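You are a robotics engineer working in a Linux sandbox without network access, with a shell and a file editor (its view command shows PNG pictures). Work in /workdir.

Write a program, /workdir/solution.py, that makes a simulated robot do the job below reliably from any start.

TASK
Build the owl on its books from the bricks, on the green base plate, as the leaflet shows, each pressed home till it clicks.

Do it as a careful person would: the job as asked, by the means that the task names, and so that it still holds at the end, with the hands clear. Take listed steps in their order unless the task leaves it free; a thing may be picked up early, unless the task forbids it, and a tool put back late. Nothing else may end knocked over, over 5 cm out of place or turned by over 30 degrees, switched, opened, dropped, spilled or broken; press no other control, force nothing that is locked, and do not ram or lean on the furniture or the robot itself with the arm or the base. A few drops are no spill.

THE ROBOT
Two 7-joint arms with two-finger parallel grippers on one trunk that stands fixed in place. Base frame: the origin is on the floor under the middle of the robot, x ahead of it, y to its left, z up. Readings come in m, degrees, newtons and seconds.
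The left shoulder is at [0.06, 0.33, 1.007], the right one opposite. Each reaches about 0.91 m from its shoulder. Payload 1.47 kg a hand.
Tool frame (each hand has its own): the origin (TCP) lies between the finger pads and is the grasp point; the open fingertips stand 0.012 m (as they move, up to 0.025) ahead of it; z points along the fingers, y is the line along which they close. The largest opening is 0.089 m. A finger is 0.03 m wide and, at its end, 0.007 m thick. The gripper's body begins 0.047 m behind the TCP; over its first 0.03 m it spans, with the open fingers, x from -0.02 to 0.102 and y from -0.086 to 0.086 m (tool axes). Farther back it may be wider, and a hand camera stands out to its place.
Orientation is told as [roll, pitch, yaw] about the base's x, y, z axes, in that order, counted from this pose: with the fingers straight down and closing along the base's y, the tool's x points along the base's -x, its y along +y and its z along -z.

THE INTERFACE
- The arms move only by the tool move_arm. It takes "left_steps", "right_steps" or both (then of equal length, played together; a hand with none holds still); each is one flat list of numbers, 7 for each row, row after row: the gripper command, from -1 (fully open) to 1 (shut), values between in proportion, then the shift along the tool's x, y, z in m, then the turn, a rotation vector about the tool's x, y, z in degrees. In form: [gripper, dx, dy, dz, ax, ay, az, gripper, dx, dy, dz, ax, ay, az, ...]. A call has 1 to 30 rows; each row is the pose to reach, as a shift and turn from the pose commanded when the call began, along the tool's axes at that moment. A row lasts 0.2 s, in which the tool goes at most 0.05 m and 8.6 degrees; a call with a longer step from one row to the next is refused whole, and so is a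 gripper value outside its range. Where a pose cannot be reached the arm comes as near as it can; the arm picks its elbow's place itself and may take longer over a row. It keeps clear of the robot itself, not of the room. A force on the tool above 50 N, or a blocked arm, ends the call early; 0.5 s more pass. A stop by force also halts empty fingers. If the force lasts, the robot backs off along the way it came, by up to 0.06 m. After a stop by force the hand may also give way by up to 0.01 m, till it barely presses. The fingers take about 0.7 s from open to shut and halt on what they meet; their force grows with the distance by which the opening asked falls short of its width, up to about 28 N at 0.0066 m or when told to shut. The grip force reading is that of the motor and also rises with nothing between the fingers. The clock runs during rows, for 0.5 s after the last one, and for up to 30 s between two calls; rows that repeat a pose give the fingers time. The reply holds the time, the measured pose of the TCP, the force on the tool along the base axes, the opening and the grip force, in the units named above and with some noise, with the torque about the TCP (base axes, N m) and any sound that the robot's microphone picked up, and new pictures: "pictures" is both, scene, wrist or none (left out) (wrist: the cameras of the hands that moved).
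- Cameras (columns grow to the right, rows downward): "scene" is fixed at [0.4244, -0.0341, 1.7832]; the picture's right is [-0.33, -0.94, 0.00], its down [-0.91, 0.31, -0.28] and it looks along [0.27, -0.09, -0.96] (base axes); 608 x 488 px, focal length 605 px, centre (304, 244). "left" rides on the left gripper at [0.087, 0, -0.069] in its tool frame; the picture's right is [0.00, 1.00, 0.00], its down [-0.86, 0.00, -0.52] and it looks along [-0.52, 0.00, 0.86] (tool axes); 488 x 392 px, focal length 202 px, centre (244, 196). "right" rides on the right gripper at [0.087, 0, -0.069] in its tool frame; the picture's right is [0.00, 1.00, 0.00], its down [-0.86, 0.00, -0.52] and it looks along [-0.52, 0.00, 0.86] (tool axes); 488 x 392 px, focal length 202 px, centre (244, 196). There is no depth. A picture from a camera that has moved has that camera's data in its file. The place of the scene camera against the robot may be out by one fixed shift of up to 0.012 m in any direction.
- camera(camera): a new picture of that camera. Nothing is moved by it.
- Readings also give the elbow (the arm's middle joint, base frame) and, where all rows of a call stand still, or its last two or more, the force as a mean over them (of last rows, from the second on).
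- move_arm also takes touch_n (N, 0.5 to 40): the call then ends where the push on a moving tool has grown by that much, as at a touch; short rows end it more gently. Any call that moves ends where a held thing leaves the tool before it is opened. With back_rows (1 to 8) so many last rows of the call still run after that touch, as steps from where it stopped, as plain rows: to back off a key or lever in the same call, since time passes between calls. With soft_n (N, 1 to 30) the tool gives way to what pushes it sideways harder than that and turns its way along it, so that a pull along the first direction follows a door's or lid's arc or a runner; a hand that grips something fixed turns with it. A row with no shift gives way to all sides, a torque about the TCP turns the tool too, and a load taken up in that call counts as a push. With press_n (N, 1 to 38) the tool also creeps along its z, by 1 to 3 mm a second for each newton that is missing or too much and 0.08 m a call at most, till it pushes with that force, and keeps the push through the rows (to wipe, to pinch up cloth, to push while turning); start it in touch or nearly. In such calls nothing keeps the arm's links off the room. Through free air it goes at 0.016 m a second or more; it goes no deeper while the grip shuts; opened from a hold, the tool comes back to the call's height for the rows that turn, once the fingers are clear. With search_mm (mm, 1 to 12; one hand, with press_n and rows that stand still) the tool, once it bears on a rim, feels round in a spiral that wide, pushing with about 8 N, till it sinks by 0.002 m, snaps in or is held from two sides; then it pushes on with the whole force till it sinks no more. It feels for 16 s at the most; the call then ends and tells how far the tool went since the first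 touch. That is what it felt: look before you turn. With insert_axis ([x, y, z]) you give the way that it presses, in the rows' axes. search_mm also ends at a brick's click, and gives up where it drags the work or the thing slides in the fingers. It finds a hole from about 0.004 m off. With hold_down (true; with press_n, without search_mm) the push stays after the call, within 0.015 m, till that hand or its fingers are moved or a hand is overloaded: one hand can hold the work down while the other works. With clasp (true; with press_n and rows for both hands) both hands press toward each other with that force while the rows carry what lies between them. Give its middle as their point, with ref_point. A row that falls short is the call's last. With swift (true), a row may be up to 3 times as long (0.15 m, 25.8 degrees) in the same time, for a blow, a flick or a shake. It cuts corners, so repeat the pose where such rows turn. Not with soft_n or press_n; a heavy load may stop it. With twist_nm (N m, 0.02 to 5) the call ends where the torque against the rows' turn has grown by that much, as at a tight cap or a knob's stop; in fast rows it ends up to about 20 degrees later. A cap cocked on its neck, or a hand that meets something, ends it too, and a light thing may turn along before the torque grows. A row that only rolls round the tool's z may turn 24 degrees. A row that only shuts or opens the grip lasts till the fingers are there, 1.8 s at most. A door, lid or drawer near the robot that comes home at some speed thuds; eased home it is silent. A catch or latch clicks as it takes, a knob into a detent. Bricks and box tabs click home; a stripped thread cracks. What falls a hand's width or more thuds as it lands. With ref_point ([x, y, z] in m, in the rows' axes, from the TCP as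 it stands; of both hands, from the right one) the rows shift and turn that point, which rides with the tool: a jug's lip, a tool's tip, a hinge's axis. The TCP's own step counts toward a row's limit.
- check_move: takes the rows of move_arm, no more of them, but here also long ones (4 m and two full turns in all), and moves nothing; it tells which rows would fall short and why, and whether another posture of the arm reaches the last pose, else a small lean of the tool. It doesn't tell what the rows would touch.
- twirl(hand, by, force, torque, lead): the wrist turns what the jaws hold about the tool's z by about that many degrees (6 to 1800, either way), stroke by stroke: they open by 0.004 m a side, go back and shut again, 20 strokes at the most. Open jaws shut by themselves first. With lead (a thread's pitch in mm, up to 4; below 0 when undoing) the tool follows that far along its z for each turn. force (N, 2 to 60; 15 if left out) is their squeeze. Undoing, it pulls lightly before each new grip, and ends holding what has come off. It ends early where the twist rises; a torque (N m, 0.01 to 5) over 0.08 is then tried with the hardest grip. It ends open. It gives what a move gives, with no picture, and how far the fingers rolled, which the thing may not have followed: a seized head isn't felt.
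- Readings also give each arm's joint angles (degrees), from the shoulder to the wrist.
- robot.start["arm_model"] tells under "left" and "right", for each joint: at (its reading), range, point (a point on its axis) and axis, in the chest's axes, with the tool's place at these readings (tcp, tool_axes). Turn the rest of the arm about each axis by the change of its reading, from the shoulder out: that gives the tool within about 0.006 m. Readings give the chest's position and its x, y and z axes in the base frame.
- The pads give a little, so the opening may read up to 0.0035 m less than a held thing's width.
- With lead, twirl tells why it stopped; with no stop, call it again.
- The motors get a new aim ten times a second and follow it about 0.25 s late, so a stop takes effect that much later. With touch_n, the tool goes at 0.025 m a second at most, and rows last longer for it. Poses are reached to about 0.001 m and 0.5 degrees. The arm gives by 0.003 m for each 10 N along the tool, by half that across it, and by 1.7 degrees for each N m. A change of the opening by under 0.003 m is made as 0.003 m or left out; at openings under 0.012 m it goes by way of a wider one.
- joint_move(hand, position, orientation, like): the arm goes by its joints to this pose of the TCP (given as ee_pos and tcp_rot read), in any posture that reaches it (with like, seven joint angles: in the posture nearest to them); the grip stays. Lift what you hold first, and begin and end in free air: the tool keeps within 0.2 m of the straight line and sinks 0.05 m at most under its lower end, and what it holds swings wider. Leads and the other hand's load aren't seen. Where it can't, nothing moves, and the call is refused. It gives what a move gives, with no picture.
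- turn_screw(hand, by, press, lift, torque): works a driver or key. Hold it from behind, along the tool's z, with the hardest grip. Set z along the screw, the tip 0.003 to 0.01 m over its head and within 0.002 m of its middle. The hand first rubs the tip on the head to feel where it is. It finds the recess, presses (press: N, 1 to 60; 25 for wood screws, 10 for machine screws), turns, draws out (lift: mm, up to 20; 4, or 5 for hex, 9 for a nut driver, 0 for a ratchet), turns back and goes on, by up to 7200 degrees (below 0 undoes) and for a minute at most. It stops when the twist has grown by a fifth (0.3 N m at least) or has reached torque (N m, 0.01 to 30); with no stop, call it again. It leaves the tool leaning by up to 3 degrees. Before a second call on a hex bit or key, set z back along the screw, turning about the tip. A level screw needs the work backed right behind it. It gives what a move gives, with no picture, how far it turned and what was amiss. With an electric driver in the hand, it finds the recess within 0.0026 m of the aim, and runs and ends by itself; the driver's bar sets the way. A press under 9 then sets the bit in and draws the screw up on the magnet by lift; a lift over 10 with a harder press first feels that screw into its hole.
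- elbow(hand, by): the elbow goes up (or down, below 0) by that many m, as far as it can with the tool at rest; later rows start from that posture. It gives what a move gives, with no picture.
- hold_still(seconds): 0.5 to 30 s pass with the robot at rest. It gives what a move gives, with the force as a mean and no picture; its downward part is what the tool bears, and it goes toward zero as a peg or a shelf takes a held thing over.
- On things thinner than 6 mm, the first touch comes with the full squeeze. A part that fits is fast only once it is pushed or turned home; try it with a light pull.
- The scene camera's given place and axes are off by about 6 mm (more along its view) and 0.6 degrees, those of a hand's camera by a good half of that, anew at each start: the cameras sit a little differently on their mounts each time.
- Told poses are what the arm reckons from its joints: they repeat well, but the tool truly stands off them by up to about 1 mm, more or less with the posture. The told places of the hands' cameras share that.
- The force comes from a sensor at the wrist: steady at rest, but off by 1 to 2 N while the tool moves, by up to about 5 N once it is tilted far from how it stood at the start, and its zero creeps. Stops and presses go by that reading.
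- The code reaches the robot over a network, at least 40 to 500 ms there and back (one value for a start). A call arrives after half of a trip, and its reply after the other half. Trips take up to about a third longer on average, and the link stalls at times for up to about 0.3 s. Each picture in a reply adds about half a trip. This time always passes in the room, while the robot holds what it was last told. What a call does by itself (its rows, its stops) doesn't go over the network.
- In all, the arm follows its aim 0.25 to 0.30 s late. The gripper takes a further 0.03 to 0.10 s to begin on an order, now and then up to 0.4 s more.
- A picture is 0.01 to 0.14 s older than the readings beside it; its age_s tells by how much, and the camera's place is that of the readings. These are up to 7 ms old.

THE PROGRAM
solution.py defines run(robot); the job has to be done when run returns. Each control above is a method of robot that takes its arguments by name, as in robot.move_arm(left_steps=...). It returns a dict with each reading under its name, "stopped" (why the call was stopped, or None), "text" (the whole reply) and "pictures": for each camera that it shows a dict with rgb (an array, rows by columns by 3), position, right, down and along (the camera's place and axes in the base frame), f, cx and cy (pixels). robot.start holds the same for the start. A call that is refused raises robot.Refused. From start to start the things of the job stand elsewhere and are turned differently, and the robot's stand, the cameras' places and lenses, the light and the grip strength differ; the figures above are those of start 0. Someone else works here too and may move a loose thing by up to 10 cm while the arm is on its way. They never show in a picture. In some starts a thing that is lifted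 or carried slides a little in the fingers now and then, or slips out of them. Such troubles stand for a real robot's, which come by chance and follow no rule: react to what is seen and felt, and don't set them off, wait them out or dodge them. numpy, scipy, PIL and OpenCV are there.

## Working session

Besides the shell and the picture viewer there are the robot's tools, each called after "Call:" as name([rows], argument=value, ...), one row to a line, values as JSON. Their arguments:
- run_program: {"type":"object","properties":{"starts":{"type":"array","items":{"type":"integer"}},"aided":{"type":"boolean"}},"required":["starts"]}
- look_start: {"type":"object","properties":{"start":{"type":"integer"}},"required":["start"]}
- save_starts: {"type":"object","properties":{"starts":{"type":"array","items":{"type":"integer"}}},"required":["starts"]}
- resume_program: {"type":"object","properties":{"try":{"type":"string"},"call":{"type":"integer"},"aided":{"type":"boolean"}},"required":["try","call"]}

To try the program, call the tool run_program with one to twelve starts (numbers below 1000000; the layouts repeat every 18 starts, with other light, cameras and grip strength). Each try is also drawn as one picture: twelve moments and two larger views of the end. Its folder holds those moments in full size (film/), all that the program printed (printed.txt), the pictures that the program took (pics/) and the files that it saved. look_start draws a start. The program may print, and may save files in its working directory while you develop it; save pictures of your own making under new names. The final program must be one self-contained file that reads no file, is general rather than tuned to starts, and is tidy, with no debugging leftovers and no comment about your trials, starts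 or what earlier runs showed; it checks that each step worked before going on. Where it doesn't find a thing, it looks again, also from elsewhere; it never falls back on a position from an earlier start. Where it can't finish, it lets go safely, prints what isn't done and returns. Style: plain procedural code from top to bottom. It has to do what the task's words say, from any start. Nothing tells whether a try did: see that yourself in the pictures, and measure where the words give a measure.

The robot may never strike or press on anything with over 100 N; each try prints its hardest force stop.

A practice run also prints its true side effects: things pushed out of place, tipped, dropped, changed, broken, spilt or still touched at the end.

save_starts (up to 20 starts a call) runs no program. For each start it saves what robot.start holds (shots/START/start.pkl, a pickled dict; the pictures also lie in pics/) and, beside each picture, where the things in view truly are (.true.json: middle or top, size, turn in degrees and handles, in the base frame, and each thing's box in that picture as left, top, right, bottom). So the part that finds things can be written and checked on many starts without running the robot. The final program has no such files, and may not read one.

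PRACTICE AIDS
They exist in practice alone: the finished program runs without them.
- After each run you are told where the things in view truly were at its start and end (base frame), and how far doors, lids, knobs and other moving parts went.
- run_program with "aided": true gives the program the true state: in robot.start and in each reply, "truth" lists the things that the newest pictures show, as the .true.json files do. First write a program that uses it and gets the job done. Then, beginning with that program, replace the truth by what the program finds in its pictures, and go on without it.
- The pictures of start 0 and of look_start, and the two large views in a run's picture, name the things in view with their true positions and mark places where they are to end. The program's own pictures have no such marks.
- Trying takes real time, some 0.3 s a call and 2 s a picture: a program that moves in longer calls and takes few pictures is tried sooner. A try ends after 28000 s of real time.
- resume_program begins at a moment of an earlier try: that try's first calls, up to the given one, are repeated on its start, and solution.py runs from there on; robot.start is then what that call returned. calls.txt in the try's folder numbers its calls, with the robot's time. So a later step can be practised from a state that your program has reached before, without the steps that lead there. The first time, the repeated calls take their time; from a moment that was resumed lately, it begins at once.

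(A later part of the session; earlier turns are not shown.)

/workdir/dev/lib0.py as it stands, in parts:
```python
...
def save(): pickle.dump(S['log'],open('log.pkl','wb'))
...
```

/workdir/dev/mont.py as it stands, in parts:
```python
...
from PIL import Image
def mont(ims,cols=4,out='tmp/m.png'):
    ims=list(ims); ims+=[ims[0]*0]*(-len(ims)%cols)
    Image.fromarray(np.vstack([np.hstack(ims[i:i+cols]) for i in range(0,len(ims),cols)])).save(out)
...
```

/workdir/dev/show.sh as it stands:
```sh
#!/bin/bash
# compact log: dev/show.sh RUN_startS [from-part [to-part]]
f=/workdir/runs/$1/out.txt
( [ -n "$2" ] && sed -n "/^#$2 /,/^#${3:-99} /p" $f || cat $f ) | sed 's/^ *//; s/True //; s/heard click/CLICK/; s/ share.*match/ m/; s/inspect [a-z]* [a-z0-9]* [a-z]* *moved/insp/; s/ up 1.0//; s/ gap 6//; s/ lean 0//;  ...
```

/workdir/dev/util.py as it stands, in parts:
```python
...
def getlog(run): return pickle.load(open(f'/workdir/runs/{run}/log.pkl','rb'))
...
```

Call:
run_program(starts=[1,4,5,7,8,9,10,11,13,14,15,16], aided=true)

```text
start 1: the program ran to its end; ended at 1006 s after 418 calls; force stops 0; side effects: none; picture: runs/010_start1/film.png
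truly, at the start (base frame, m): green base plate middle [0.498, 0.032, 0.75], turned -89.0 degrees; blue two-by-three brick middle [0.432, -0.184, 0.756], turned 87.0 degrees; blue two-by-three brick middle [0.417, -0.378, 0.756], turned -17.0 degrees; red two-by-four brick middle [0.443, 0.399, 0.756], turned -91.0 degrees; orange one-by-three building plate middle [0.425, 0.231, 0.75], turned -121.0 degrees; brown two-by-two building plate middle [0.497, -0.206, 0.75], turned 93.0 degrees; orange one-by-three building plate middle [0.353, 0.276, 0.75], turned 89.0 degrees; brown two-by-four brick middle [0.531, -0.093, 0.756], turned 31.0 degrees; brown two-by-two brick middle [0.366, -0.175, 0.756], turned 92.0 degrees; white two-by-two brick middle [0.417, -0.267, 0.756], turned -90.0 degrees; brown two-by-two brick middle [0.481, -0.322, 0.756], turned -63.0 degrees; brown two-by-two sloped brick middle [0.5, 0.393, 0.756], turned -77.0 degrees; white two-by-two brick middle [0.444, -0.126, 0.756], turned 166.0 degrees; brown two-by-two sloped brick middle [0.483, 0.202, 0.756], turned -121.0 degrees; orange two-by-three building plate middle [0.38, 0.167, 0.75], turned 21.0 degrees; brown two-by-four building plate middle [0.438, 0.301, 0.75], turned -88.0 degrees
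truly, at the end (base frame, m): green base plate middle [0.471, 0.041, 0.75], turned -92.0 degrees; blue two-by-three brick middle [0.472, 0.065, 0.763], turned 88.0 degrees; blue two-by-three brick middle [0.47, 0.017, 0.763], turned 88.0 degrees; red two-by-four brick middle [0.471, 0.041, 0.782], turned 88.0 degrees; orange one-by-three building plate middle [0.464, 0.065, 0.795], turned -2.0 degrees; orange one-by-three building plate middle [0.462, 0.017, 0.795], turned -2.0 degrees; brown two-by-four brick middle [0.471, 0.041, 0.808], turned 88.0 degrees; brown two-by-two brick middle [0.472, 0.073, 0.827], turned 178.0 degrees; white two-by-two brick middle [0.471, 0.041, 0.846], turned -2.0 degrees; brown two-by-two brick middle [0.47, 0.009, 0.827], turned -2.0 degrees; brown two-by-two sloped brick middle [0.47, 0.009, 0.846], turned -92.0 degrees; white two-by-two brick middle [0.471, 0.041, 0.827], turned -92.0 degrees; brown two-by-two sloped brick middle [0.472, 0.073, 0.846], turned 88.0 degrees; orange two-by-three building plate middle [0.463, 0.041, 0.859], turned -2.0 degrees; brown two-by-four building plate middle [0.471, 0.041, 0.865], turned -92.0 degrees; yellow round brick middle [0.471, 0.025, 0.878], turned -2.0 degrees

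start 4: the program ran to its end; ended at 1052 s after 457 calls; force stops 0; side effects: none; picture: runs/010_start4/film.png
truly, at the start (base frame, m): green base plate middle [0.681, 0.03, 0.756], turned -116.0 degrees; blue two-by-three brick middle [0.715, -0.215, 0.763], turned 51.0 degrees; blue two-by-three brick middle [0.83, -0.254, 0.763], turned 170.0 degrees; red two-by-four brick middle [0.559, 0.371, 0.763], turned -77.0 degrees; orange one-by-three building plate middle [0.537, 0.122, 0.756], turned -152.0 degrees; brown two-by-two building plate middle [0.822, -0.156, 0.756], turned 149.0 degrees; orange one-by-three building plate middle [0.517, 0.334, 0.756], turned 117.0 degrees; brown two-by-four brick middle [0.777, -0.081, 0.763], turned -144.0 degrees; brown two-by-two brick middle [0.627, -0.204, 0.763], turned 106.0 degrees; white two-by-two brick middle [0.706, -0.285, 0.763], turned 93.0 degrees; brown two-by-two brick middle [0.683, -0.347, 0.763], turned -102.0 degrees; brown two-by-two sloped brick middle [0.499, 0.222, 0.763], turned -78.0 degrees; white two-by-two brick middle [0.692, -0.132, 0.763], turned 124.0 degrees; brown two-by-two sloped brick middle [0.608, 0.189, 0.763], turned -15.0 degrees; orange two-by-three building plate middle [0.683, 0.249, 0.756], turned -96.0 degrees; brown two-by-four building plate middle [0.578, 0.275, 0.756], turned -74.0 degrees
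truly, at the end (base frame, m): green base plate middle [0.618, -0.007, 0.756], turned -118.0 degrees; blue two-by-three brick middle [0.629, 0.014, 0.769], turned 62.0 degrees; blue two-by-three brick middle [0.607, -0.029, 0.769], turned -118.0 degrees; red two-by-four brick middle [0.618, -0.007, 0.788], turned -118.0 degrees; orange one-by-three building plate middle [0.6, -0.025, 0.801], turned 152.0 degrees; brown two-by-four brick middle [0.618, -0.008, 0.814], turned -118.0 degrees; brown two-by-two brick middle [0.633, 0.021, 0.833], turned 152.0 degrees; white two-by-two brick middle [0.618, -0.008, 0.852], turned 152.0 degrees; brown two-by-two brick middle [0.603, -0.036, 0.833], turned -28.0 degrees; brown two-by-two sloped brick middle [0.603, -0.036, 0.853], turned -118.0 degrees; white two-by-two brick middle [0.618, -0.008, 0.833], turned 152.0 degrees; brown two-by-two sloped brick middle [0.633, 0.021, 0.853], turned 62.0 degrees; orange two-by-three building plate middle [0.611, -0.004, 0.865], turned 152.0 degrees; brown two-by-four building plate middle [0.618, -0.008, 0.872], turned -118.0 degrees; yellow round brick middle [0.61, -0.022, 0.884], turned 153.0 degrees; yellow round brick middle [0.625, 0.006, 0.885], turned -28.0 degrees

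start 5: the program ran to its end; ended at 980 s after 407 calls; force stops 0; side effects: none; picture: runs/010_start5/film.png
truly, at the start (base frame, m): green base plate middle [0.548, 0.079, 0.76], turned 35.0 degrees; blue two-by-three brick middle [0.471, -0.145, 0.766], turned 75.0 degrees; blue two-by-three brick middle [0.384, -0.169, 0.766], turned -56.0 degrees; red two-by-four brick middle [0.641, 0.417, 0.766], turned 79.0 degrees; orange one-by-three building plate middle [0.707, 0.309, 0.76], turned 129.0 degrees; brown two-by-two building plate middle [0.585, -0.197, 0.76], turned 9.0 degrees; orange one-by-three building plate middle [0.521, 0.403, 0.76], turned -105.0 degrees; brown two-by-four brick middle [0.55, -0.082, 0.766], turned -101.0 degrees; brown two-by-two brick middle [0.4, -0.057, 0.766], turned 63.0 degrees; white two-by-two brick middle [0.438, -0.227, 0.766], turned -89.0 degrees; brown two-by-two brick middle [0.372, -0.288, 0.766], turned -166.0 degrees; brown two-by-two sloped brick middle [0.705, 0.43, 0.766], turned -26.0 degrees; white two-by-two brick middle [0.487, -0.071, 0.766], turned -104.0 degrees; brown two-by-two sloped brick middle [0.593, 0.216, 0.766], turned -32.0 degrees; orange two-by-three building plate middle [0.647, 0.175, 0.76], turned 149.0 degrees; brown two-by-four building plate middle [0.49, 0.32, 0.76], turned 65.0 degrees
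truly, at the end (base frame, m): green base plate middle [0.519, 0.091, 0.76], turned 33.0 degrees; blue two-by-three brick middle [0.539, 0.104, 0.773], turned 33.0 degrees; blue two-by-three brick middle [0.499, 0.078, 0.773], turned 33.0 degrees; red two-by-four brick middle [0.519, 0.091, 0.792], turned 33.0 degrees; orange one-by-three building plate middle [0.535, 0.111, 0.805], turned 123.0 degrees; orange one-by-three building plate middle [0.494, 0.085, 0.805], turned -57.0 degrees; brown two-by-four brick middle [0.519, 0.091, 0.818], turned -147.0 degrees; brown two-by-two brick middle [0.546, 0.108, 0.837], turned 123.0 degrees; white two-by-two brick middle [0.519, 0.091, 0.856], turned -57.0 degrees; brown two-by-two brick middle [0.492, 0.074, 0.837], turned -147.0 degrees; brown two-by-two sloped brick middle [0.492, 0.074, 0.856], turned -147.0 degrees; white two-by-two brick middle [0.519, 0.091, 0.837], turned -147.0 degrees; brown two-by-two sloped brick middle [0.546, 0.109, 0.856], turned 33.0 degrees; orange two-by-three building plate middle [0.515, 0.098, 0.869], turned 123.0 degrees; brown two-by-four building plate middle [0.519, 0.091, 0.875], turned 33.0 degrees; yellow round brick middle [0.505, 0.082, 0.888], turned -147.0 degrees

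start 7: the program ran to its end; ended at 1104 s after 481 calls; force stops 0; side effects: none; picture: runs/010_start7/film.png
truly, at the start (base frame, m): green base plate middle [0.692, -0.117, 0.75], turned 61.0 degrees; blue two-by-three brick middle [0.621, -0.316, 0.756], turned 76.0 degrees; blue two-by-three brick middle [0.66, -0.508, 0.756], turned -153.0 degrees; red two-by-four brick middle [0.851, 0.258, 0.756], turned 149.0 degrees; orange one-by-three building plate middle [0.611, 0.105, 0.75], turned -95.0 degrees; brown two-by-two building plate middle [0.709, -0.282, 0.75], turned -47.0 degrees; orange one-by-three building plate middle [0.843, 0.139, 0.75], turned -101.0 degrees; brown two-by-four brick middle [0.733, -0.363, 0.756], turned -91.0 degrees; brown two-by-two brick middle [0.543, -0.28, 0.756], turned 29.0 degrees; white two-by-two brick middle [0.517, -0.483, 0.756], turned 20.0 degrees; brown two-by-two brick middle [0.633, -0.405, 0.756], turned -106.0 degrees; brown two-by-two sloped brick middle [0.674, 0.27, 0.756], turned 176.0 degrees; white two-by-two brick middle [0.648, -0.226, 0.756], turned 141.0 degrees; brown two-by-two sloped brick middle [0.703, 0.084, 0.756], turned -100.0 degrees; orange two-by-three building plate middle [0.784, 0.056, 0.75], turned -2.0 degrees; brown two-by-four building plate middle [0.727, 0.18, 0.75], turned -8.0 degrees
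truly, at the end (base frame, m): green base plate middle [0.62, -0.036, 0.75], turned 76.0 degrees; blue two-by-three brick middle [0.626, -0.013, 0.762], turned 76.0 degrees; blue two-by-three brick middle [0.614, -0.059, 0.762], turned -104.0 degrees; red two-by-four brick middle [0.62, -0.036, 0.782], turned 76.0 degrees; orange one-by-three building plate middle [0.618, -0.011, 0.794], turned -14.0 degrees; orange one-by-three building plate middle [0.607, -0.057, 0.794], turned -14.0 degrees; brown two-by-four brick middle [0.62, -0.036, 0.807], turned 76.0 degrees; brown two-by-two brick middle [0.628, -0.005, 0.826], turned 76.0 degrees; white two-by-two brick middle [0.62, -0.036, 0.846], turned 166.0 degrees; brown two-by-two brick middle [0.612, -0.067, 0.826], turned -14.0 degrees; brown two-by-two sloped brick middle [0.612, -0.067, 0.846], turned -104.0 degrees; white two-by-two brick middle [0.62, -0.036, 0.826], turned 166.0 degrees; brown two-by-two sloped brick middle [0.628, -0.005, 0.846], turned 76.0 degrees; orange two-by-three building plate middle [0.612, -0.034, 0.858], turned 166.0 degrees; brown two-by-four building plate middle [0.62, -0.036, 0.865], turned 76.0 degrees; yellow round brick middle [0.616, -0.052, 0.878], turned 76.0 degrees

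start 8: the program ran to its end; ended at 431 s after 158 calls; force stops 0; side effects: none; picture: runs/010_start8/film.png
truly, at the start (base frame, m): green base plate middle [0.738, -0.083, 0.756], turned 93.0 degrees; blue two-by-three brick middle [0.62, -0.304, 0.762], turned 80.0 degrees; blue two-by-three brick middle [0.596, -0.484, 0.762], turned -150.0 degrees; red two-by-four brick middle [0.607, 0.042, 0.762], turned 112.0 degrees; orange one-by-three building plate middle [0.639, 0.342, 0.756], turned -4.0 degrees; brown two-by-two building plate middle [0.554, -0.266, 0.756], turned -111.0 degrees; orange one-by-three building plate middle [0.809, 0.137, 0.756], turned -164.0 degrees; brown two-by-four brick middle [0.69, -0.256, 0.762], turned -96.0 degrees; brown two-by-two brick middle [0.558, -0.21, 0.762], turned 158.0 degrees; white two-by-two brick middle [0.698, -0.356, 0.762], turned 18.0 degrees; brown two-by-two brick middle [0.671, -0.446, 0.762], turned 60.0 degrees; brown two-by-two sloped brick middle [0.769, 0.282, 0.762], turned -95.0 degrees; white two-by-two brick middle [0.62, -0.213, 0.762], turned -164.0 degrees; brown two-by-two sloped brick middle [0.692, 0.276, 0.762], turned 102.0 degrees; orange two-by-three building plate middle [0.77, 0.079, 0.756], turned 35.0 degrees; brown two-by-four building plate middle [0.686, 0.178, 0.756], turned -95.0 degrees
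truly, at the end (base frame, m): green base plate middle [0.624, -0.006, 0.756], turned 92.0 degrees; blue two-by-three brick middle [0.623, 0.018, 0.769], turned 92.0 degrees; blue two-by-three brick middle [0.625, -0.03, 0.769], turned -88.0 degrees; red two-by-four brick middle [0.635, 0.242, 0.762], turned -139.0 degrees; orange one-by-three building plate middle [0.639, 0.342, 0.756], turned -4.0 degrees; brown two-by-two building plate middle [0.554, -0.266, 0.756], turned -111.0 degrees; orange one-by-three building plate middle [0.809, 0.137, 0.756], turned -164.0 degrees; brown two-by-four brick middle [0.69, -0.256, 0.762], turned -96.0 degrees; brown two-by-two brick middle [0.559, -0.21, 0.762], turned 158.0 degrees; white two-by-two brick middle [0.698, -0.356, 0.762], turned 18.0 degrees; brown two-by-two brick middle [0.671, -0.446, 0.762], turned 60.0 degrees; brown two-by-two sloped brick middle [0.769, 0.282, 0.762], turned -95.0 degrees; white two-by-two brick middle [0.62, -0.213, 0.762], turned -164.0 degrees; brown two-by-two sloped brick middle [0.692, 0.276, 0.762], turned 102.0 degrees; orange two-by-three building plate middle [0.722, 0.102, 0.756], turned 121.0 degrees; brown two-by-four building plate middle [0.686, 0.178, 0.756], turned -95.0 degrees
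Not finished: the red 2x4 brick couldn't be brought to its seat. Still to go on: red 2x4 brick, brown 2x2 plate, orange 1x3 plate, orange 1x3 plate, brown 2x4 brick, white 2x2 brick, brown 2x2 brick, brown 2x2 brick, white 2x2 brick, brown slope, brown slope, orange 2x3 plate, brown 2x4 plate, yellow round brick, yellow round brick, brown 2x4 plate, brown round brick, brown round brick.

start 9: the program ran to its end; ended at 981 s after 428 calls; force stops 0; side effects: none; picture: runs/010_start9/film.png
truly, at the start (base frame, m): green base plate middle [0.604, 0.032, 0.747], turned 159.0 degrees; blue two-by-three brick middle [0.672, -0.179, 0.754], turned -54.0 degrees; blue two-by-three brick middle [0.694, -0.356, 0.754], turned 11.0 degrees; red two-by-four brick middle [0.626, 0.437, 0.754], turned 9.0 degrees; orange one-by-three building plate middle [0.702, 0.394, 0.747], turned -87.0 degrees; brown two-by-two building plate middle [0.747, -0.166, 0.747], turned -99.0 degrees; orange one-by-three building plate middle [0.523, 0.375, 0.747], turned 126.0 degrees; brown two-by-four brick middle [0.74, -0.096, 0.754], turned 118.0 degrees; brown two-by-two brick middle [0.583, -0.176, 0.754], turned 98.0 degrees; white two-by-two brick middle [0.77, -0.286, 0.754], turned -53.0 degrees; brown two-by-two brick middle [0.609, -0.366, 0.754], turned -155.0 degrees; brown two-by-two sloped brick middle [0.687, 0.271, 0.754], turned 151.0 degrees; white two-by-two brick middle [0.642, -0.102, 0.754], turned -86.0 degrees; brown two-by-two sloped brick middle [0.578, 0.288, 0.754], turned -114.0 degrees; orange two-by-three building plate middle [0.723, 0.17, 0.747], turned -72.0 degrees; brown two-by-four building plate middle [0.548, 0.193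, 0.747], turned 167.0 degrees
truly, at the end (base frame, m): green base plate middle [0.6, 0.037, 0.747], turned 157.0 degrees; blue two-by-three brick middle [0.578, 0.047, 0.76], turned -23.0 degrees; blue two-by-three brick middle [0.622, 0.028, 0.76], turned -23.0 degrees; red two-by-four brick middle [0.6, 0.037, 0.779], turned -23.0 degrees; orange one-by-three building plate middle [0.619, 0.021, 0.792], turned -113.0 degrees; orange one-by-three building plate middle [0.575, 0.039, 0.792], turned 67.0 degrees; brown two-by-four brick middle [0.6, 0.037, 0.805], turned 157.0 degrees; brown two-by-two brick middle [0.571, 0.049, 0.824], turned 67.0 degrees; brown two-by-two brick middle [0.63, 0.025, 0.824], turned -113.0 degrees; brown two-by-two sloped brick middle [0.57, 0.049, 0.843], turned 157.0 degrees; brown two-by-two sloped brick middle [0.63, 0.025, 0.844], turned -23.0 degrees; orange two-by-three building plate middle [0.597, 0.029, 0.856], turned -113.0 degrees; brown two-by-four building plate middle [0.6, 0.037, 0.863], turned 158.0 degrees; yellow round brick middle [0.615, 0.03, 0.875], turned -112.0 degrees; yellow round brick middle [0.586, 0.043, 0.876], turned -112.0 degrees; brown two-by-four building plate middle [0.6, 0.036, 0.888], turned 158.0 degrees

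start 10: the program ran to its end; ended at 1098 s after 461 calls; force stops 0; side effects: none; picture: runs/010_start10/film.png
truly, at the start (base frame, m): green base plate middle [0.631, 0.105, 0.76], turned -21.0 degrees; blue two-by-three brick middle [0.622, -0.108, 0.766], turned 89.0 degrees; blue two-by-three brick middle [0.831, -0.202, 0.766], turned -107.0 degrees; red two-by-four brick middle [0.421, 0.473, 0.761], turned -143.0 degrees; orange one-by-three building plate middle [0.697, 0.334, 0.76], turned -9.0 degrees; brown two-by-two building plate middle [0.749, -0.155, 0.76], turned -142.0 degrees; orange one-by-three building plate middle [0.556, 0.262, 0.76], turned 10.0 degrees; brown two-by-four brick middle [0.743, -0.059, 0.766], turned -45.0 degrees; brown two-by-two brick middle [0.622, -0.165, 0.766], turned 106.0 degrees; white two-by-two brick middle [0.766, -0.21, 0.766], turned -147.0 degrees; brown two-by-two brick middle [0.721, -0.307, 0.766], turned 134.0 degrees; brown two-by-two sloped brick middle [0.603, 0.46, 0.766], turned 45.0 degrees; white two-by-two brick middle [0.678, -0.068, 0.766], turned -63.0 degrees; brown two-by-two sloped brick middle [0.724, 0.284, 0.766], turned -46.0 degrees; orange two-by-three building plate middle [0.618, 0.295, 0.76], turned -24.0 degrees; brown two-by-four building plate middle [0.594, 0.217, 0.76], turned 8.0 degrees
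truly, at the end (base frame, m): green base plate middle [0.578, 0.074, 0.76], turned -70.0 degrees; blue two-by-three brick middle [0.57, 0.097, 0.773], turned -70.0 degrees; blue two-by-three brick middle [0.586, 0.052, 0.773], turned -70.0 degrees; red two-by-four brick middle [0.578, 0.074, 0.792], turned -70.0 degrees; orange one-by-three building plate middle [0.579, 0.049, 0.805], turned 20.0 degrees; orange one-by-three building plate middle [0.562, 0.094, 0.805], turned -160.0 degrees; brown two-by-four brick middle [0.578, 0.074, 0.817], turned -70.0 degrees; brown two-by-two brick middle [0.567, 0.105, 0.837], turned -160.0 degrees; white two-by-two brick middle [0.578, 0.074, 0.856], turned -70.0 degrees; brown two-by-two brick middle [0.589, 0.044, 0.837], turned -160.0 degrees; brown two-by-two sloped brick middle [0.589, 0.044, 0.856], turned -70.0 degrees; white two-by-two brick middle [0.578, 0.074, 0.837], turned 20.0 degrees; brown two-by-two sloped brick middle [0.567, 0.105, 0.856], turned 110.0 degrees; orange two-by-three building plate middle [0.571, 0.072, 0.869], turned -160.0 degrees; brown two-by-four building plate middle [0.578, 0.074, 0.875], turned -70.0 degrees; yellow round brick middle [0.584, 0.059, 0.888], turned 20.0 degrees

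start 11: the program ran to its end; ended at 1324 s after 578 calls; force stops 7, the hardest at 68 N; side effects: owl on the floor; owl on the floor; owl on the floor; owl on the floor; owl on the floor; owl on the floor; picture: runs/010_start11/film.png
truly, at the start (base frame, m): green base plate middle [0.647, 0.056, 0.75], turned 158.0 degrees; blue two-by-three brick middle [0.711, -0.167, 0.757], turned -129.0 degrees; blue two-by-three brick middle [0.837, -0.187, 0.757], turned -172.0 degrees; red two-by-four brick middle [0.672, 0.468, 0.757], turned 107.0 degrees; orange one-by-three building plate middle [0.54, 0.321, 0.75], turned -41.0 degrees; brown two-by-two building plate middle [0.772, -0.141, 0.75], turned -10.0 degrees; orange one-by-three building plate middle [0.555, 0.376, 0.75], turned -167.0 degrees; brown two-by-four brick middle [0.741, -0.075, 0.757], turned -77.0 degrees; brown two-by-two brick middle [0.624, -0.149, 0.757], turned 104.0 degrees; white two-by-two brick middle [0.727, -0.26, 0.757], turned -99.0 degrees; brown two-by-two brick middle [0.814, -0.304, 0.757], turned -148.0 degrees; brown two-by-two sloped brick middle [0.736, 0.332, 0.757], turned 0.0 degrees; white two-by-two brick middle [0.675, -0.069, 0.757], turned -80.0 degrees; brown two-by-two sloped brick middle [0.607, 0.301, 0.757], turned -150.0 degrees; orange two-by-three building plate middle [0.664, 0.282, 0.75], turned 92.0 degrees; brown two-by-four building plate middle [0.63, 0.384, 0.75], turned -163.0 degrees
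truly, at the end (base frame, m): green base plate middle [0.126, 0.411, 0.063], turned -3.0 degrees; blue two-by-three brick middle [0.108, 0.412, 0.084], turned 177.0 degrees; red two-by-four brick middle [0.092, 0.415, 0.057], turned -2.0 degrees; orange one-by-three building plate middle [0.075, 0.409, 0.078], turned -99.0 degrees; brown two-by-four brick middle [0.067, 0.419, 0.053], turned -179.0 degrees; white two-by-two brick middle [0.509, 0.297, 0.764], turned 30.0 degrees; brown two-by-two brick middle [0.608, -0.03, 0.761], turned 177.0 degrees; brown two-by-two sloped brick middle [0.609, -0.011, 0.761], turned 159.0 degrees; white two-by-two brick middle [0.521, 0.277, 0.765], turned 31.0 degrees; brown two-by-two sloped brick middle [0.033, 0.425, 0.017], turned -59.0 degrees; orange two-by-three building plate middle [0.496, 0.304, 0.767], turned 30.0 degrees; brown two-by-four building plate middle [0.718, 0.139, 0.761], turned 1.0 degrees; yellow round brick middle [0.299, 0.6, 1.062], turned -131.0 degrees; yellow round brick middle [0.703, 0.126, 0.761], turned -178.0 degrees; brown two-by-four building plate middle [0.585, 0.46, 0.75], turned 152.0 degrees; brown round brick middle [0.477, 0.412, 0.757], turned -177.0 degrees
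Not finished: the base plate wasn't found. Still to go on: yellow round brick, brown 2x4 plate, brown round brick, brown round brick.

start 13: the program ran to its end; ended at 1023 s after 422 calls; force stops 0; side effects: none; picture: runs/010_start13/film.png
truly, at the start (base frame, m): green base plate middle [0.564, -0.001, 0.756], turned -97.0 degrees; blue two-by-three brick middle [0.563, -0.23, 0.762], turned 95.0 degrees; blue two-by-three brick middle [0.517, -0.411, 0.762], turned 17.0 degrees; red two-by-four brick middle [0.499, 0.35, 0.762], turned -84.0 degrees; orange one-by-three building plate middle [0.435, 0.219, 0.756], turned -82.0 degrees; brown two-by-two building plate middle [0.688, -0.22, 0.756], turned 64.0 degrees; orange one-by-three building plate middle [0.43, 0.305, 0.756], turned -85.0 degrees; brown two-by-four brick middle [0.618, -0.146, 0.762], turned 162.0 degrees; brown two-by-two brick middle [0.496, -0.229, 0.762], turned 99.0 degrees; white two-by-two brick middle [0.483, -0.282, 0.762], turned -16.0 degrees; brown two-by-two brick middle [0.55, -0.303, 0.762], turned 134.0 degrees; brown two-by-two sloped brick middle [0.561, 0.374, 0.762], turned -80.0 degrees; white two-by-two brick middle [0.554, -0.154, 0.762], turned -85.0 degrees; brown two-by-two sloped brick middle [0.502, 0.155, 0.762], turned 108.0 degrees; orange two-by-three building plate middle [0.632, 0.168, 0.756], turned 133.0 degrees; brown two-by-four building plate middle [0.507, 0.253, 0.756], turned -81.0 degrees
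truly, at the end (base frame, m): green base plate middle [0.527, 0.008, 0.756], turned -98.0 degrees; blue two-by-three brick middle [0.531, 0.032, 0.769], turned 82.0 degrees; blue two-by-three brick middle [0.524, -0.016, 0.769], turned 82.0 degrees; red two-by-four brick middle [0.527, 0.008, 0.788], turned -98.0 degrees; orange one-by-three building plate middle [0.523, 0.033, 0.801], turned -8.0 degrees; orange one-by-three building plate middle [0.516, -0.015, 0.801], turned 172.0 degrees; brown two-by-four brick middle [0.528, 0.008, 0.813], turned -98.0 degrees; brown two-by-two brick middle [0.532, 0.04, 0.833], turned 82.0 degrees; white two-by-two brick middle [0.528, 0.008, 0.852], turned 82.0 degrees; brown two-by-two brick middle [0.523, -0.024, 0.833], turned 172.0 degrees; brown two-by-two sloped brick middle [0.524, -0.024, 0.852], turned -98.0 degrees; white two-by-two brick middle [0.528, 0.008, 0.833], turned -8.0 degrees; brown two-by-two sloped brick middle [0.532, 0.04, 0.852], turned 82.0 degrees; orange two-by-three building plate middle [0.52, 0.009, 0.865], turned -8.0 degrees; brown two-by-four building plate middle [0.528, 0.008, 0.871], turned -98.0 degrees; yellow round brick middle [0.526, -0.008, 0.884], turned -8.0 degrees

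start 14: the program ran to its end; ended at 101 s after 33 calls; force stops 0; side effects: none; picture: runs/010_start14/film.png
truly, at the start (base frame, m): green base plate middle [0.527, 0.017, 0.743], turned 32.0 degrees; blue two-by-three brick middle [0.475, -0.186, 0.75], turned 80.0 degrees; blue two-by-three brick middle [0.455, -0.328, 0.75], turned -100.0 degrees; red two-by-four brick middle [0.564, 0.39, 0.75], turned -99.0 degrees; orange one-by-three building plate middle [0.648, 0.191, 0.743], turned -109.0 degrees; brown two-by-two building plate middle [0.525, -0.104, 0.743], turned -7.0 degrees; orange one-by-three building plate middle [0.498, 0.306, 0.743], turned -81.0 degrees; brown two-by-four brick middle [0.555, -0.159, 0.75], turned 180.0 degrees; brown two-by-two brick middle [0.414, -0.18, 0.75], turned -113.0 degrees; white two-by-two brick middle [0.516, -0.311, 0.75], turned -85.0 degrees; brown two-by-two brick middle [0.615, -0.269, 0.75], turned -126.0 degrees; brown two-by-two sloped brick middle [0.63, 0.398, 0.75], turned -95.0 degrees; white two-by-two brick middle [0.41, -0.376, 0.75], turned -11.0 degrees; brown two-by-two sloped brick middle [0.472, 0.248, 0.75], turned -155.0 degrees; orange two-by-three building plate middle [0.605, 0.227, 0.743], turned 84.0 degrees; brown two-by-four building plate middle [0.546, 0.294, 0.743], turned -96.0 degrees
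truly, at the end (base frame, m): green base plate middle [0.527, 0.017, 0.743], turned 32.0 degrees; blue two-by-three brick middle [0.475, -0.186, 0.75], turned 80.0 degrees; blue two-by-three brick middle [0.455, -0.328, 0.75], turned -100.0 degrees; red two-by-four brick middle [0.564, 0.39, 0.75], turned -99.0 degrees; orange one-by-three building plate middle [0.648, 0.191, 0.743], turned -109.0 degrees; brown two-by-two building plate middle [0.525, -0.104, 0.743], turned -7.0 degrees; orange one-by-three building plate middle [0.498, 0.306, 0.743], turned -81.0 degrees; brown two-by-four brick middle [0.555, -0.159, 0.75], turned 180.0 degrees; brown two-by-two brick middle [0.414, -0.18, 0.75], turned -113.0 degrees; white two-by-two brick middle [0.516, -0.311, 0.75], turned -85.0 degrees; brown two-by-two brick middle [0.615, -0.269, 0.75], turned -126.0 degrees; brown two-by-two sloped brick middle [0.63, 0.398, 0.75], turned -95.0 degrees; white two-by-two brick middle [0.41, -0.376, 0.75], turned -11.0 degrees; brown two-by-two sloped brick middle [0.472, 0.248, 0.75], turned -155.0 degrees; orange two-by-three building plate middle [0.605, 0.227, 0.743], turned 84.0 degrees; brown two-by-four building plate middle [0.546, 0.294, 0.743], turned -96.0 degrees
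Not finished: the base plate wasn't found. Still to go on: blue 2x3 brick, blue 2x3 brick, red 2x4 brick, brown 2x2 plate, orange 1x3 plate, orange 1x3 plate, brown 2x4 brick, white 2x2 brick, brown 2x2 brick, brown 2x2 brick, white 2x2 brick, brown slope, brown slope, orange 2x3 plate, brown 2x4 plate, yellow round brick, yellow round brick, brown 2x4 plate, brown round brick, brown round brick.

start 15: the program ran to its end; ended at 1092 s after 444 calls; force stops 0; side effects: none; picture: runs/010_start15/film.png
truly, at the start (base frame, m): green base plate middle [0.512, 0.062, 0.758], turned -48.0 degrees; blue two-by-three brick middle [0.528, -0.229, 0.765], turned 93.0 degrees; blue two-by-three brick middle [0.538, -0.299, 0.765], turned 69.0 degrees; red two-by-four brick middle [0.479, 0.352, 0.765], turned -85.0 degrees; orange one-by-three building plate middle [0.394, 0.234, 0.758], turned 104.0 degrees; brown two-by-two building plate middle [0.468, -0.21, 0.758], turned -66.0 degrees; orange one-by-three building plate middle [0.4, 0.33, 0.758], turned -37.0 degrees; brown two-by-four brick middle [0.586, -0.167, 0.765], turned -83.0 degrees; brown two-by-two brick middle [0.638, -0.185, 0.765], turned -20.0 degrees; white two-by-two brick middle [0.684, -0.275, 0.765], turned 18.0 degrees; brown two-by-two brick middle [0.482, -0.428, 0.765], turned -130.0 degrees; brown two-by-two sloped brick middle [0.571, 0.355, 0.765], turned 137.0 degrees; white two-by-two brick middle [0.521, -0.153, 0.765], turned -86.0 degrees; brown two-by-two sloped brick middle [0.618, 0.21, 0.765], turned -98.0 degrees; orange two-by-three building plate middle [0.558, 0.203, 0.758], turned 98.0 degrees; brown two-by-four building plate middle [0.487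, 0.224, 0.758], turned -17.0 degrees
truly, at the end (base frame, m): green base plate middle [0.487, 0.077, 0.758], turned -50.0 degrees; blue two-by-three brick middle [0.472, 0.095, 0.771], turned 130.0 degrees; blue two-by-three brick middle [0.503, 0.058, 0.771], turned -50.0 degrees; red two-by-four brick middle [0.487, 0.077, 0.79], turned -50.0 degrees; orange one-by-three building plate middle [0.465, 0.09, 0.803], turned -140.0 degrees; orange one-by-three building plate middle [0.497, 0.053, 0.803], turned 40.0 degrees; brown two-by-four brick middle [0.487, 0.077, 0.816], turned -50.0 degrees; brown two-by-two brick middle [0.466, 0.101, 0.835], turned 130.0 degrees; white two-by-two brick middle [0.487, 0.076, 0.854], turned -140.0 degrees; brown two-by-two brick middle [0.508, 0.052, 0.835], turned -140.0 degrees; brown two-by-two sloped brick middle [0.508, 0.052, 0.854], turned -49.0 degrees; white two-by-two brick middle [0.487, 0.077, 0.835], turned -140.0 degrees; brown two-by-two sloped brick middle [0.466, 0.101, 0.854], turned 130.0 degrees; orange two-by-three building plate middle [0.481, 0.071, 0.867], turned 40.0 degrees; brown two-by-four building plate middle [0.487, 0.076, 0.874], turned -50.0 degrees; yellow round brick middle [0.498, 0.064, 0.886], turned -140.0 degrees

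start 16: the program ran to its end; ended at 1100 s after 472 calls; force stops 0; side effects: none; picture: runs/010_start16/film.png
truly, at the start (base frame, m): green base plate middle [0.767, 0.013, 0.75], turned 157.0 degrees; blue two-by-three brick middle [0.783, -0.283, 0.756], turned 78.0 degrees; blue two-by-three brick middle [0.777, -0.402, 0.756], turned -82.0 degrees; red two-by-four brick middle [0.706, 0.334, 0.756], turned 68.0 degrees; orange one-by-three building plate middle [0.62, 0.26, 0.75], turned 127.0 degrees; brown two-by-two building plate middle [0.721, -0.3, 0.75], turned 89.0 degrees; orange one-by-three building plate middle [0.596, 0.072, 0.75], turned -128.0 degrees; brown two-by-four brick middle [0.724, -0.223, 0.756], turned -93.0 degrees; brown two-by-two brick middle [0.6, -0.24, 0.756], turned -79.0 degrees; white two-by-two brick middle [0.582, -0.42, 0.756], turned -138.0 degrees; brown two-by-two brick middle [0.659, -0.307, 0.756], turned 105.0 degrees; brown two-by-two sloped brick middle [0.769, 0.319, 0.756], turned -91.0 degrees; white two-by-two brick middle [0.654, -0.215, 0.756], turned 105.0 degrees; brown two-by-two sloped brick middle [0.753, 0.159, 0.756], turned 86.0 degrees; orange two-by-three building plate middle [0.76, 0.241, 0.75], turned -70.0 degrees; brown two-by-four building plate middle [0.672, 0.185, 0.75], turned -178.0 degrees
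truly, at the end (base frame, m): green base plate middle [0.64, -0.004, 0.75], turned 109.0 degrees; blue two-by-three brick middle [0.632, 0.018, 0.763], turned 109.0 degrees; blue two-by-three brick middle [0.647, -0.027, 0.763], turned 109.0 degrees; red two-by-four brick middle [0.639, -0.004, 0.782], turned -71.0 degrees; orange one-by-three building plate middle [0.624, 0.016, 0.795], turned -161.0 degrees; orange one-by-three building plate middle [0.64, -0.029, 0.795], turned -161.0 degrees; brown two-by-four brick middle [0.639, -0.004, 0.808], turned -71.0 degrees; brown two-by-two brick middle [0.629, 0.026, 0.827], turned 19.0 degrees; white two-by-two brick middle [0.639, -0.004, 0.827], turned 19.0 degrees; brown two-by-two brick middle [0.65, -0.035, 0.827], turned -161.0 degrees; brown two-by-two sloped brick middle [0.65, -0.035, 0.846], turned -71.0 degrees; white two-by-two brick middle [0.639, -0.004, 0.846], turned -161.0 degrees; brown two-by-two sloped brick middle [0.628, 0.026, 0.846], turned 109.0 degrees; orange two-by-three building plate middle [0.632, -0.007, 0.859], turned -161.0 degrees; brown two-by-four building plate middle [0.639, -0.004, 0.865], turned -71.0 degrees; yellow round brick middle [0.645, -0.02, 0.878], turned 110.0 degrees
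```

```bash
cd /workdir; for s in 1 4 5 7 8 9 10 11 13 14 15 16; do echo "$s: $(tail -1 runs/010_start$s/out.txt) | $(grep -oE 'pop|TOP PRESS|LAND FAIL|GOTO FAIL|TIPPED|sight FAIL|take FAIL|NOTE_LOSS|LOOK_FOR|PUT_ASIDE|CARRY_ASIDE|STOP|UNCLICKED|  jm' runs/010_start$s/out.txt | sort | uniq -c | tr -s ' \n' ' ')"; done; dev/show.sh 010_start11 15 | cut -c1-2500;  dev/show.sh 010_start14 | cut -c1-900; dev/show.sh 010_start8 2 | cut -c1-900
```

```text
1: END built 20 unclicked 0 calls 418 t 1573 |  1 TOP PRESS 1 pop 
4: END built 20 unclicked 0 calls 457 t 1518 |  2 CARRY_ASIDE 1 TOP PRESS 1 pop 
5: END built 20 unclicked 0 calls 407 t 1504 | 
7: END built 20 unclicked 0 calls 481 t 1625 |  4 CARRY_ASIDE 1 TOP PRESS 
8: END built 2 unclicked 0 calls 158 t 506 |  2 CARRY_ASIDE 11 LOOK_FOR 
9: END built 20 unclicked 0 calls 428 t 1514 |  2 CARRY_ASIDE 1 pop 
10: END built 20 unclicked 0 calls 461 t 1601 |  2 CARRY_ASIDE 1 TOP PRESS 1 pop 
11: END built 16 unclicked 12 calls 575 t 1964 |  5 CARRY_ASIDE 3 LAND FAIL 2 LOOK_FOR 1 NOTE_LOSS 2 PUT_ASIDE 7 STOP 5 TOP PRESS 22 pop 6 sight FAIL 1 take FAIL 
13: END built 20 unclicked 0 calls 422 t 1619 |  3 TOP PRESS 5 pop 
14: END built 0 unclicked 0 calls 33 t 88 | 
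15: END built 20 unclicked 0 calls 444 t 1569 |  1 CARRY_ASIDE 1 TOP PRESS 2 pop 
16: END built 20 unclicked 0 calls 472 t 1631 |  2 CARRY_ASIDE 2 TOP PRESS 5 pop 

#15 yellow round brick call 362 t 1357 | pic 45 | insp 2.5 m 0.38 left tw -20 w 31 cost 0.0/0.1 at [0.623, -0.06] | take 31.5 [ 0. -0.6 -0. ] 0.4 | pic 46 | hold 0.226 [-0.3 -0.3 -0.3] [-0. 0. 0.] | sight 0.302 0.996 [-0.6 0.8 0. 0. 0. 0.2] | push 4 [ 0.3 -0.2 3.2] [-0.2 -0.5 2.9] 4 | push 9.9  2.7 10 | CLICK | push 14.4  0.2 14 | 
#16 yellow round brick call 380 t 1415 | pic 47 | inspect yellow round brick None None | LOOK_FOR  | pic 48 | pic 49 | insp 5.9 m 0.22 right tw -74 w 31 cost 0.6/2.0 at [0.6, -0.283] | take 31.5 [ 0. -0.2 0. ] 0.3 | pic 50 | hold 0.14 [-0. -0.3 2.9] [ 0. -0. 1.6] | sight 0.284 0.997 [ 0.5 -1.7 -0. 0. 0. -0.7] | LAND FAIL | pic 51 | hold 0.093 [ 0.3 -0.1 0.2] [ 0. -0. 0.5] | sight 0.302 0.998 [ 0. 0.3 -0. 0. 0. -0.1] | LAND FAIL | pic 52 | hold 0.081 [-0. -0.1 -0. ] [0. 0. 2.2] | sight 0.307 0.999 [-0. -0.3 -0. 0. 0. 0.1] | push 4 [-9. 2.6 3.8] [-1.3 0.5 5.7] 4 | heard pop in press_in push | push 9.9  4.2 9 | push 14.4  3.8 14 | push 18.0  3.1 16 | push 18.0  -1.7 13 | TOP PRESS yellow round brick 2 | push 10 [0.6 0.6 4.5] 0.2 7 | CLICK | push 20  -1.2 19 | push 29  -2.2 28 | heard pop, pop, thud in press_from_above push | push 38  -48.5 2 | heard pop in press_from_above push | push 38  -89.1 0 | TOP PRESS yellow round brick 4 | TOP PRESS brown 2x4 plate 4 | TOP PRESS yellow round brick 4 | take FAIL 43.3 [ -0.1 0.3 -40.2] 0.0 | NOTE_LOSS  | LOOK_FOR  | pic 53 | pic 54 | insp 0.6 m 0.33 right tw -54 w 31 cost 1.4/1.9 at [0.482, 0.184] | take 31.5 [-0. -0.1 -0. ] 0.6 | jm | pic 55 | hold 0.445 [-0.2 0.2 -0.2] [-0. 0. 0.5] | sight FAIL -0.175 0.999 [-0. -0. 0. 0. 0. 0.] | FIND_BASE_AGAIN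  | pic 56 | search_base 0.247 0.974 [585.9 105.6 745.2 0. 0. -70. ] | pic 57 | hold 0.347 [ 0.8 -0.3 0.7] [-0. 0. 0.9] | sight FAIL 0.017 0.974 [ 0. 0. 0. 0. 0. -0.] | FIND_BASE_AGAIN  | pic 58 | search_base 0.233 0.888 [586.3 105.8 745.2 0. 0. -70. ] | pic 59 | hold 0.371 [0.1 0.1 0.1] [ 0. -0. -0.] | sight FAIL 0.022 0.888 [-0. -0. -0. 0. 0. -0.] | FIND_BASE_AGAIN  | pic 60 | search_base 0.245 0.889 [586.3 105.8 745.2 0. 0. -70. ] | pic 61 | hold 0.364 [-0. -0.1 -0. ] [ 0. -0. -0.1] | sight FAIL 0.028 0.889 [ 0. 0. -0. 0. 0. 0.] | FIND_BASE_AGAIN  | pic 62 | search_base 0.257 0.89 [586.1 105.9 745.2 0. 0. -70. ] | PUT_ASIDE  | CARRY_ASIDE  | pic 63 | insp 0.8 m 0.39 left tw -5 w 31 cost 0.0/0.1 at [0.61, -0.081] | take 31.5 [-0. -0.1 -0. ] 0.6 | pic 64 | hold 0.306 [ 0.3 -0.1 0.3] [ 0. 0. -0.1] | sight FAIL 0.043 0.89 [ 0. -0. 0. 0. 0. 0.] | FIND_BASE_AGAIN  | pic 65 | search_base FAIL 0.168 0.89 [586.1 105.9 745.2 0. 0. -70. ] | pic 66 | search_base FAIL 0.174 0.89 [586.1 105.9 745.2 0. 0. -70. ] | pic 67 | search_base 0.223 0.858 [587.5 107.1 745.2 0. 0. -69.8] | pic 68 | hold 0.328 [-0. -0.1 -0. ] [0. 0. 0.2] | sight 0.055 0.949 [ 1.1 0. 0. 0. 0. -0.2] | CLICK | LAND FAI
END built 16 unclicked 12 calls 575 t 1964 | 
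jm | pic 0 | pic 1 | pic 2 | pic 3 | pic 4 | pic 5 | pic 6 | pic 7 | pic 8 | search_base FAIL 0.039 None [528.3 25.8 750. 0. 0. 32.4] | search_base FAIL 0.016 None [528.3 25.8 750. 0. 0. 32.4] | FIND_BASE_AGAIN  | pic 9 | search_base FAIL 0.048 None [528.3 25.8 750. 0. 0. 32.4] | pic 10 | search_base FAIL 0.083 None [528.3 25.8 750. 0. 0. 32.4] | pic 11 | search_base FAIL 0.055 None [528.3 25.8 750. 0. 0. 32.4] | pic 12 | search_base FAIL 0.098 None [528.3 25.8 750. 0. 0. 32.4] | 
END built 0 unclicked 0 calls 33 t 88 | 

#2 red 2x4 brick call 110 t 391 | pic 17 | inspect red 2x4 brick None None | LOOK_FOR  | pic 18 | pic 19 | inspect red 2x4 brick None None | LOOK_FOR  | pic 20 | pic 21 | inspect red 2x4 brick None None | LOOK_FOR  | pic 22 | pic 23 | inspect red 2x4 brick None None | LOOK_FOR  | pic 24 | pic 25 | inspect red 2x4 brick None None | LOOK_FOR  | pic 26 | pic 27 | inspect red 2x4 brick None None | LOOK_FOR  | pic 28 | pic 29 | inspect red 2x4 brick None None | LOOK_FOR  | pic 30 | pic 31 | inspect red 2x4 brick None None | LOOK_FOR  | pic 32 | pic 33 | inspect red 2x4 brick None None | LOOK_FOR  | pic 34 | pic 35 | inspect red 2x4 brick None None | LOOK_FOR  | pic 36 | pic 37 | inspect red 2x4 brick None None | LOOK_FOR  | pic 38 | pic 39 | inspect red 2x4 brick None None | 
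END built 2 unclicked 0 calls 158 t 506 | 
```

```bash
cd /workdir; cat > tmp/v.py <<'E'
import sys; sys.path.insert(0,'dev'); from util import *
from PIL import Image
ims=[]
for a in sys.argv[1:]:
    run,idx=a.split(':'); L=getlog(run)
    for i in idx.split(','):
        im=cv2.resize(L[int(i)]['pic']['rgb'].astype('u1'),(488,392)); cv2.putText(im,run[9:]+':'+i,(5,385),0,0.6,(255,0,255),2); ims.append(im)
while len(ims)%3: ims.append(ims[0]*0)
Image.fromarray(np.vstack([np.hstack(ims[i:i+3]) for i in range(0,len(ims),3)])).save('tmp/m.png')
E
python tmp/v.py 010_start11:47,49,50 010_start14:1 010_start8:17,18
```

```text
(no output)
```

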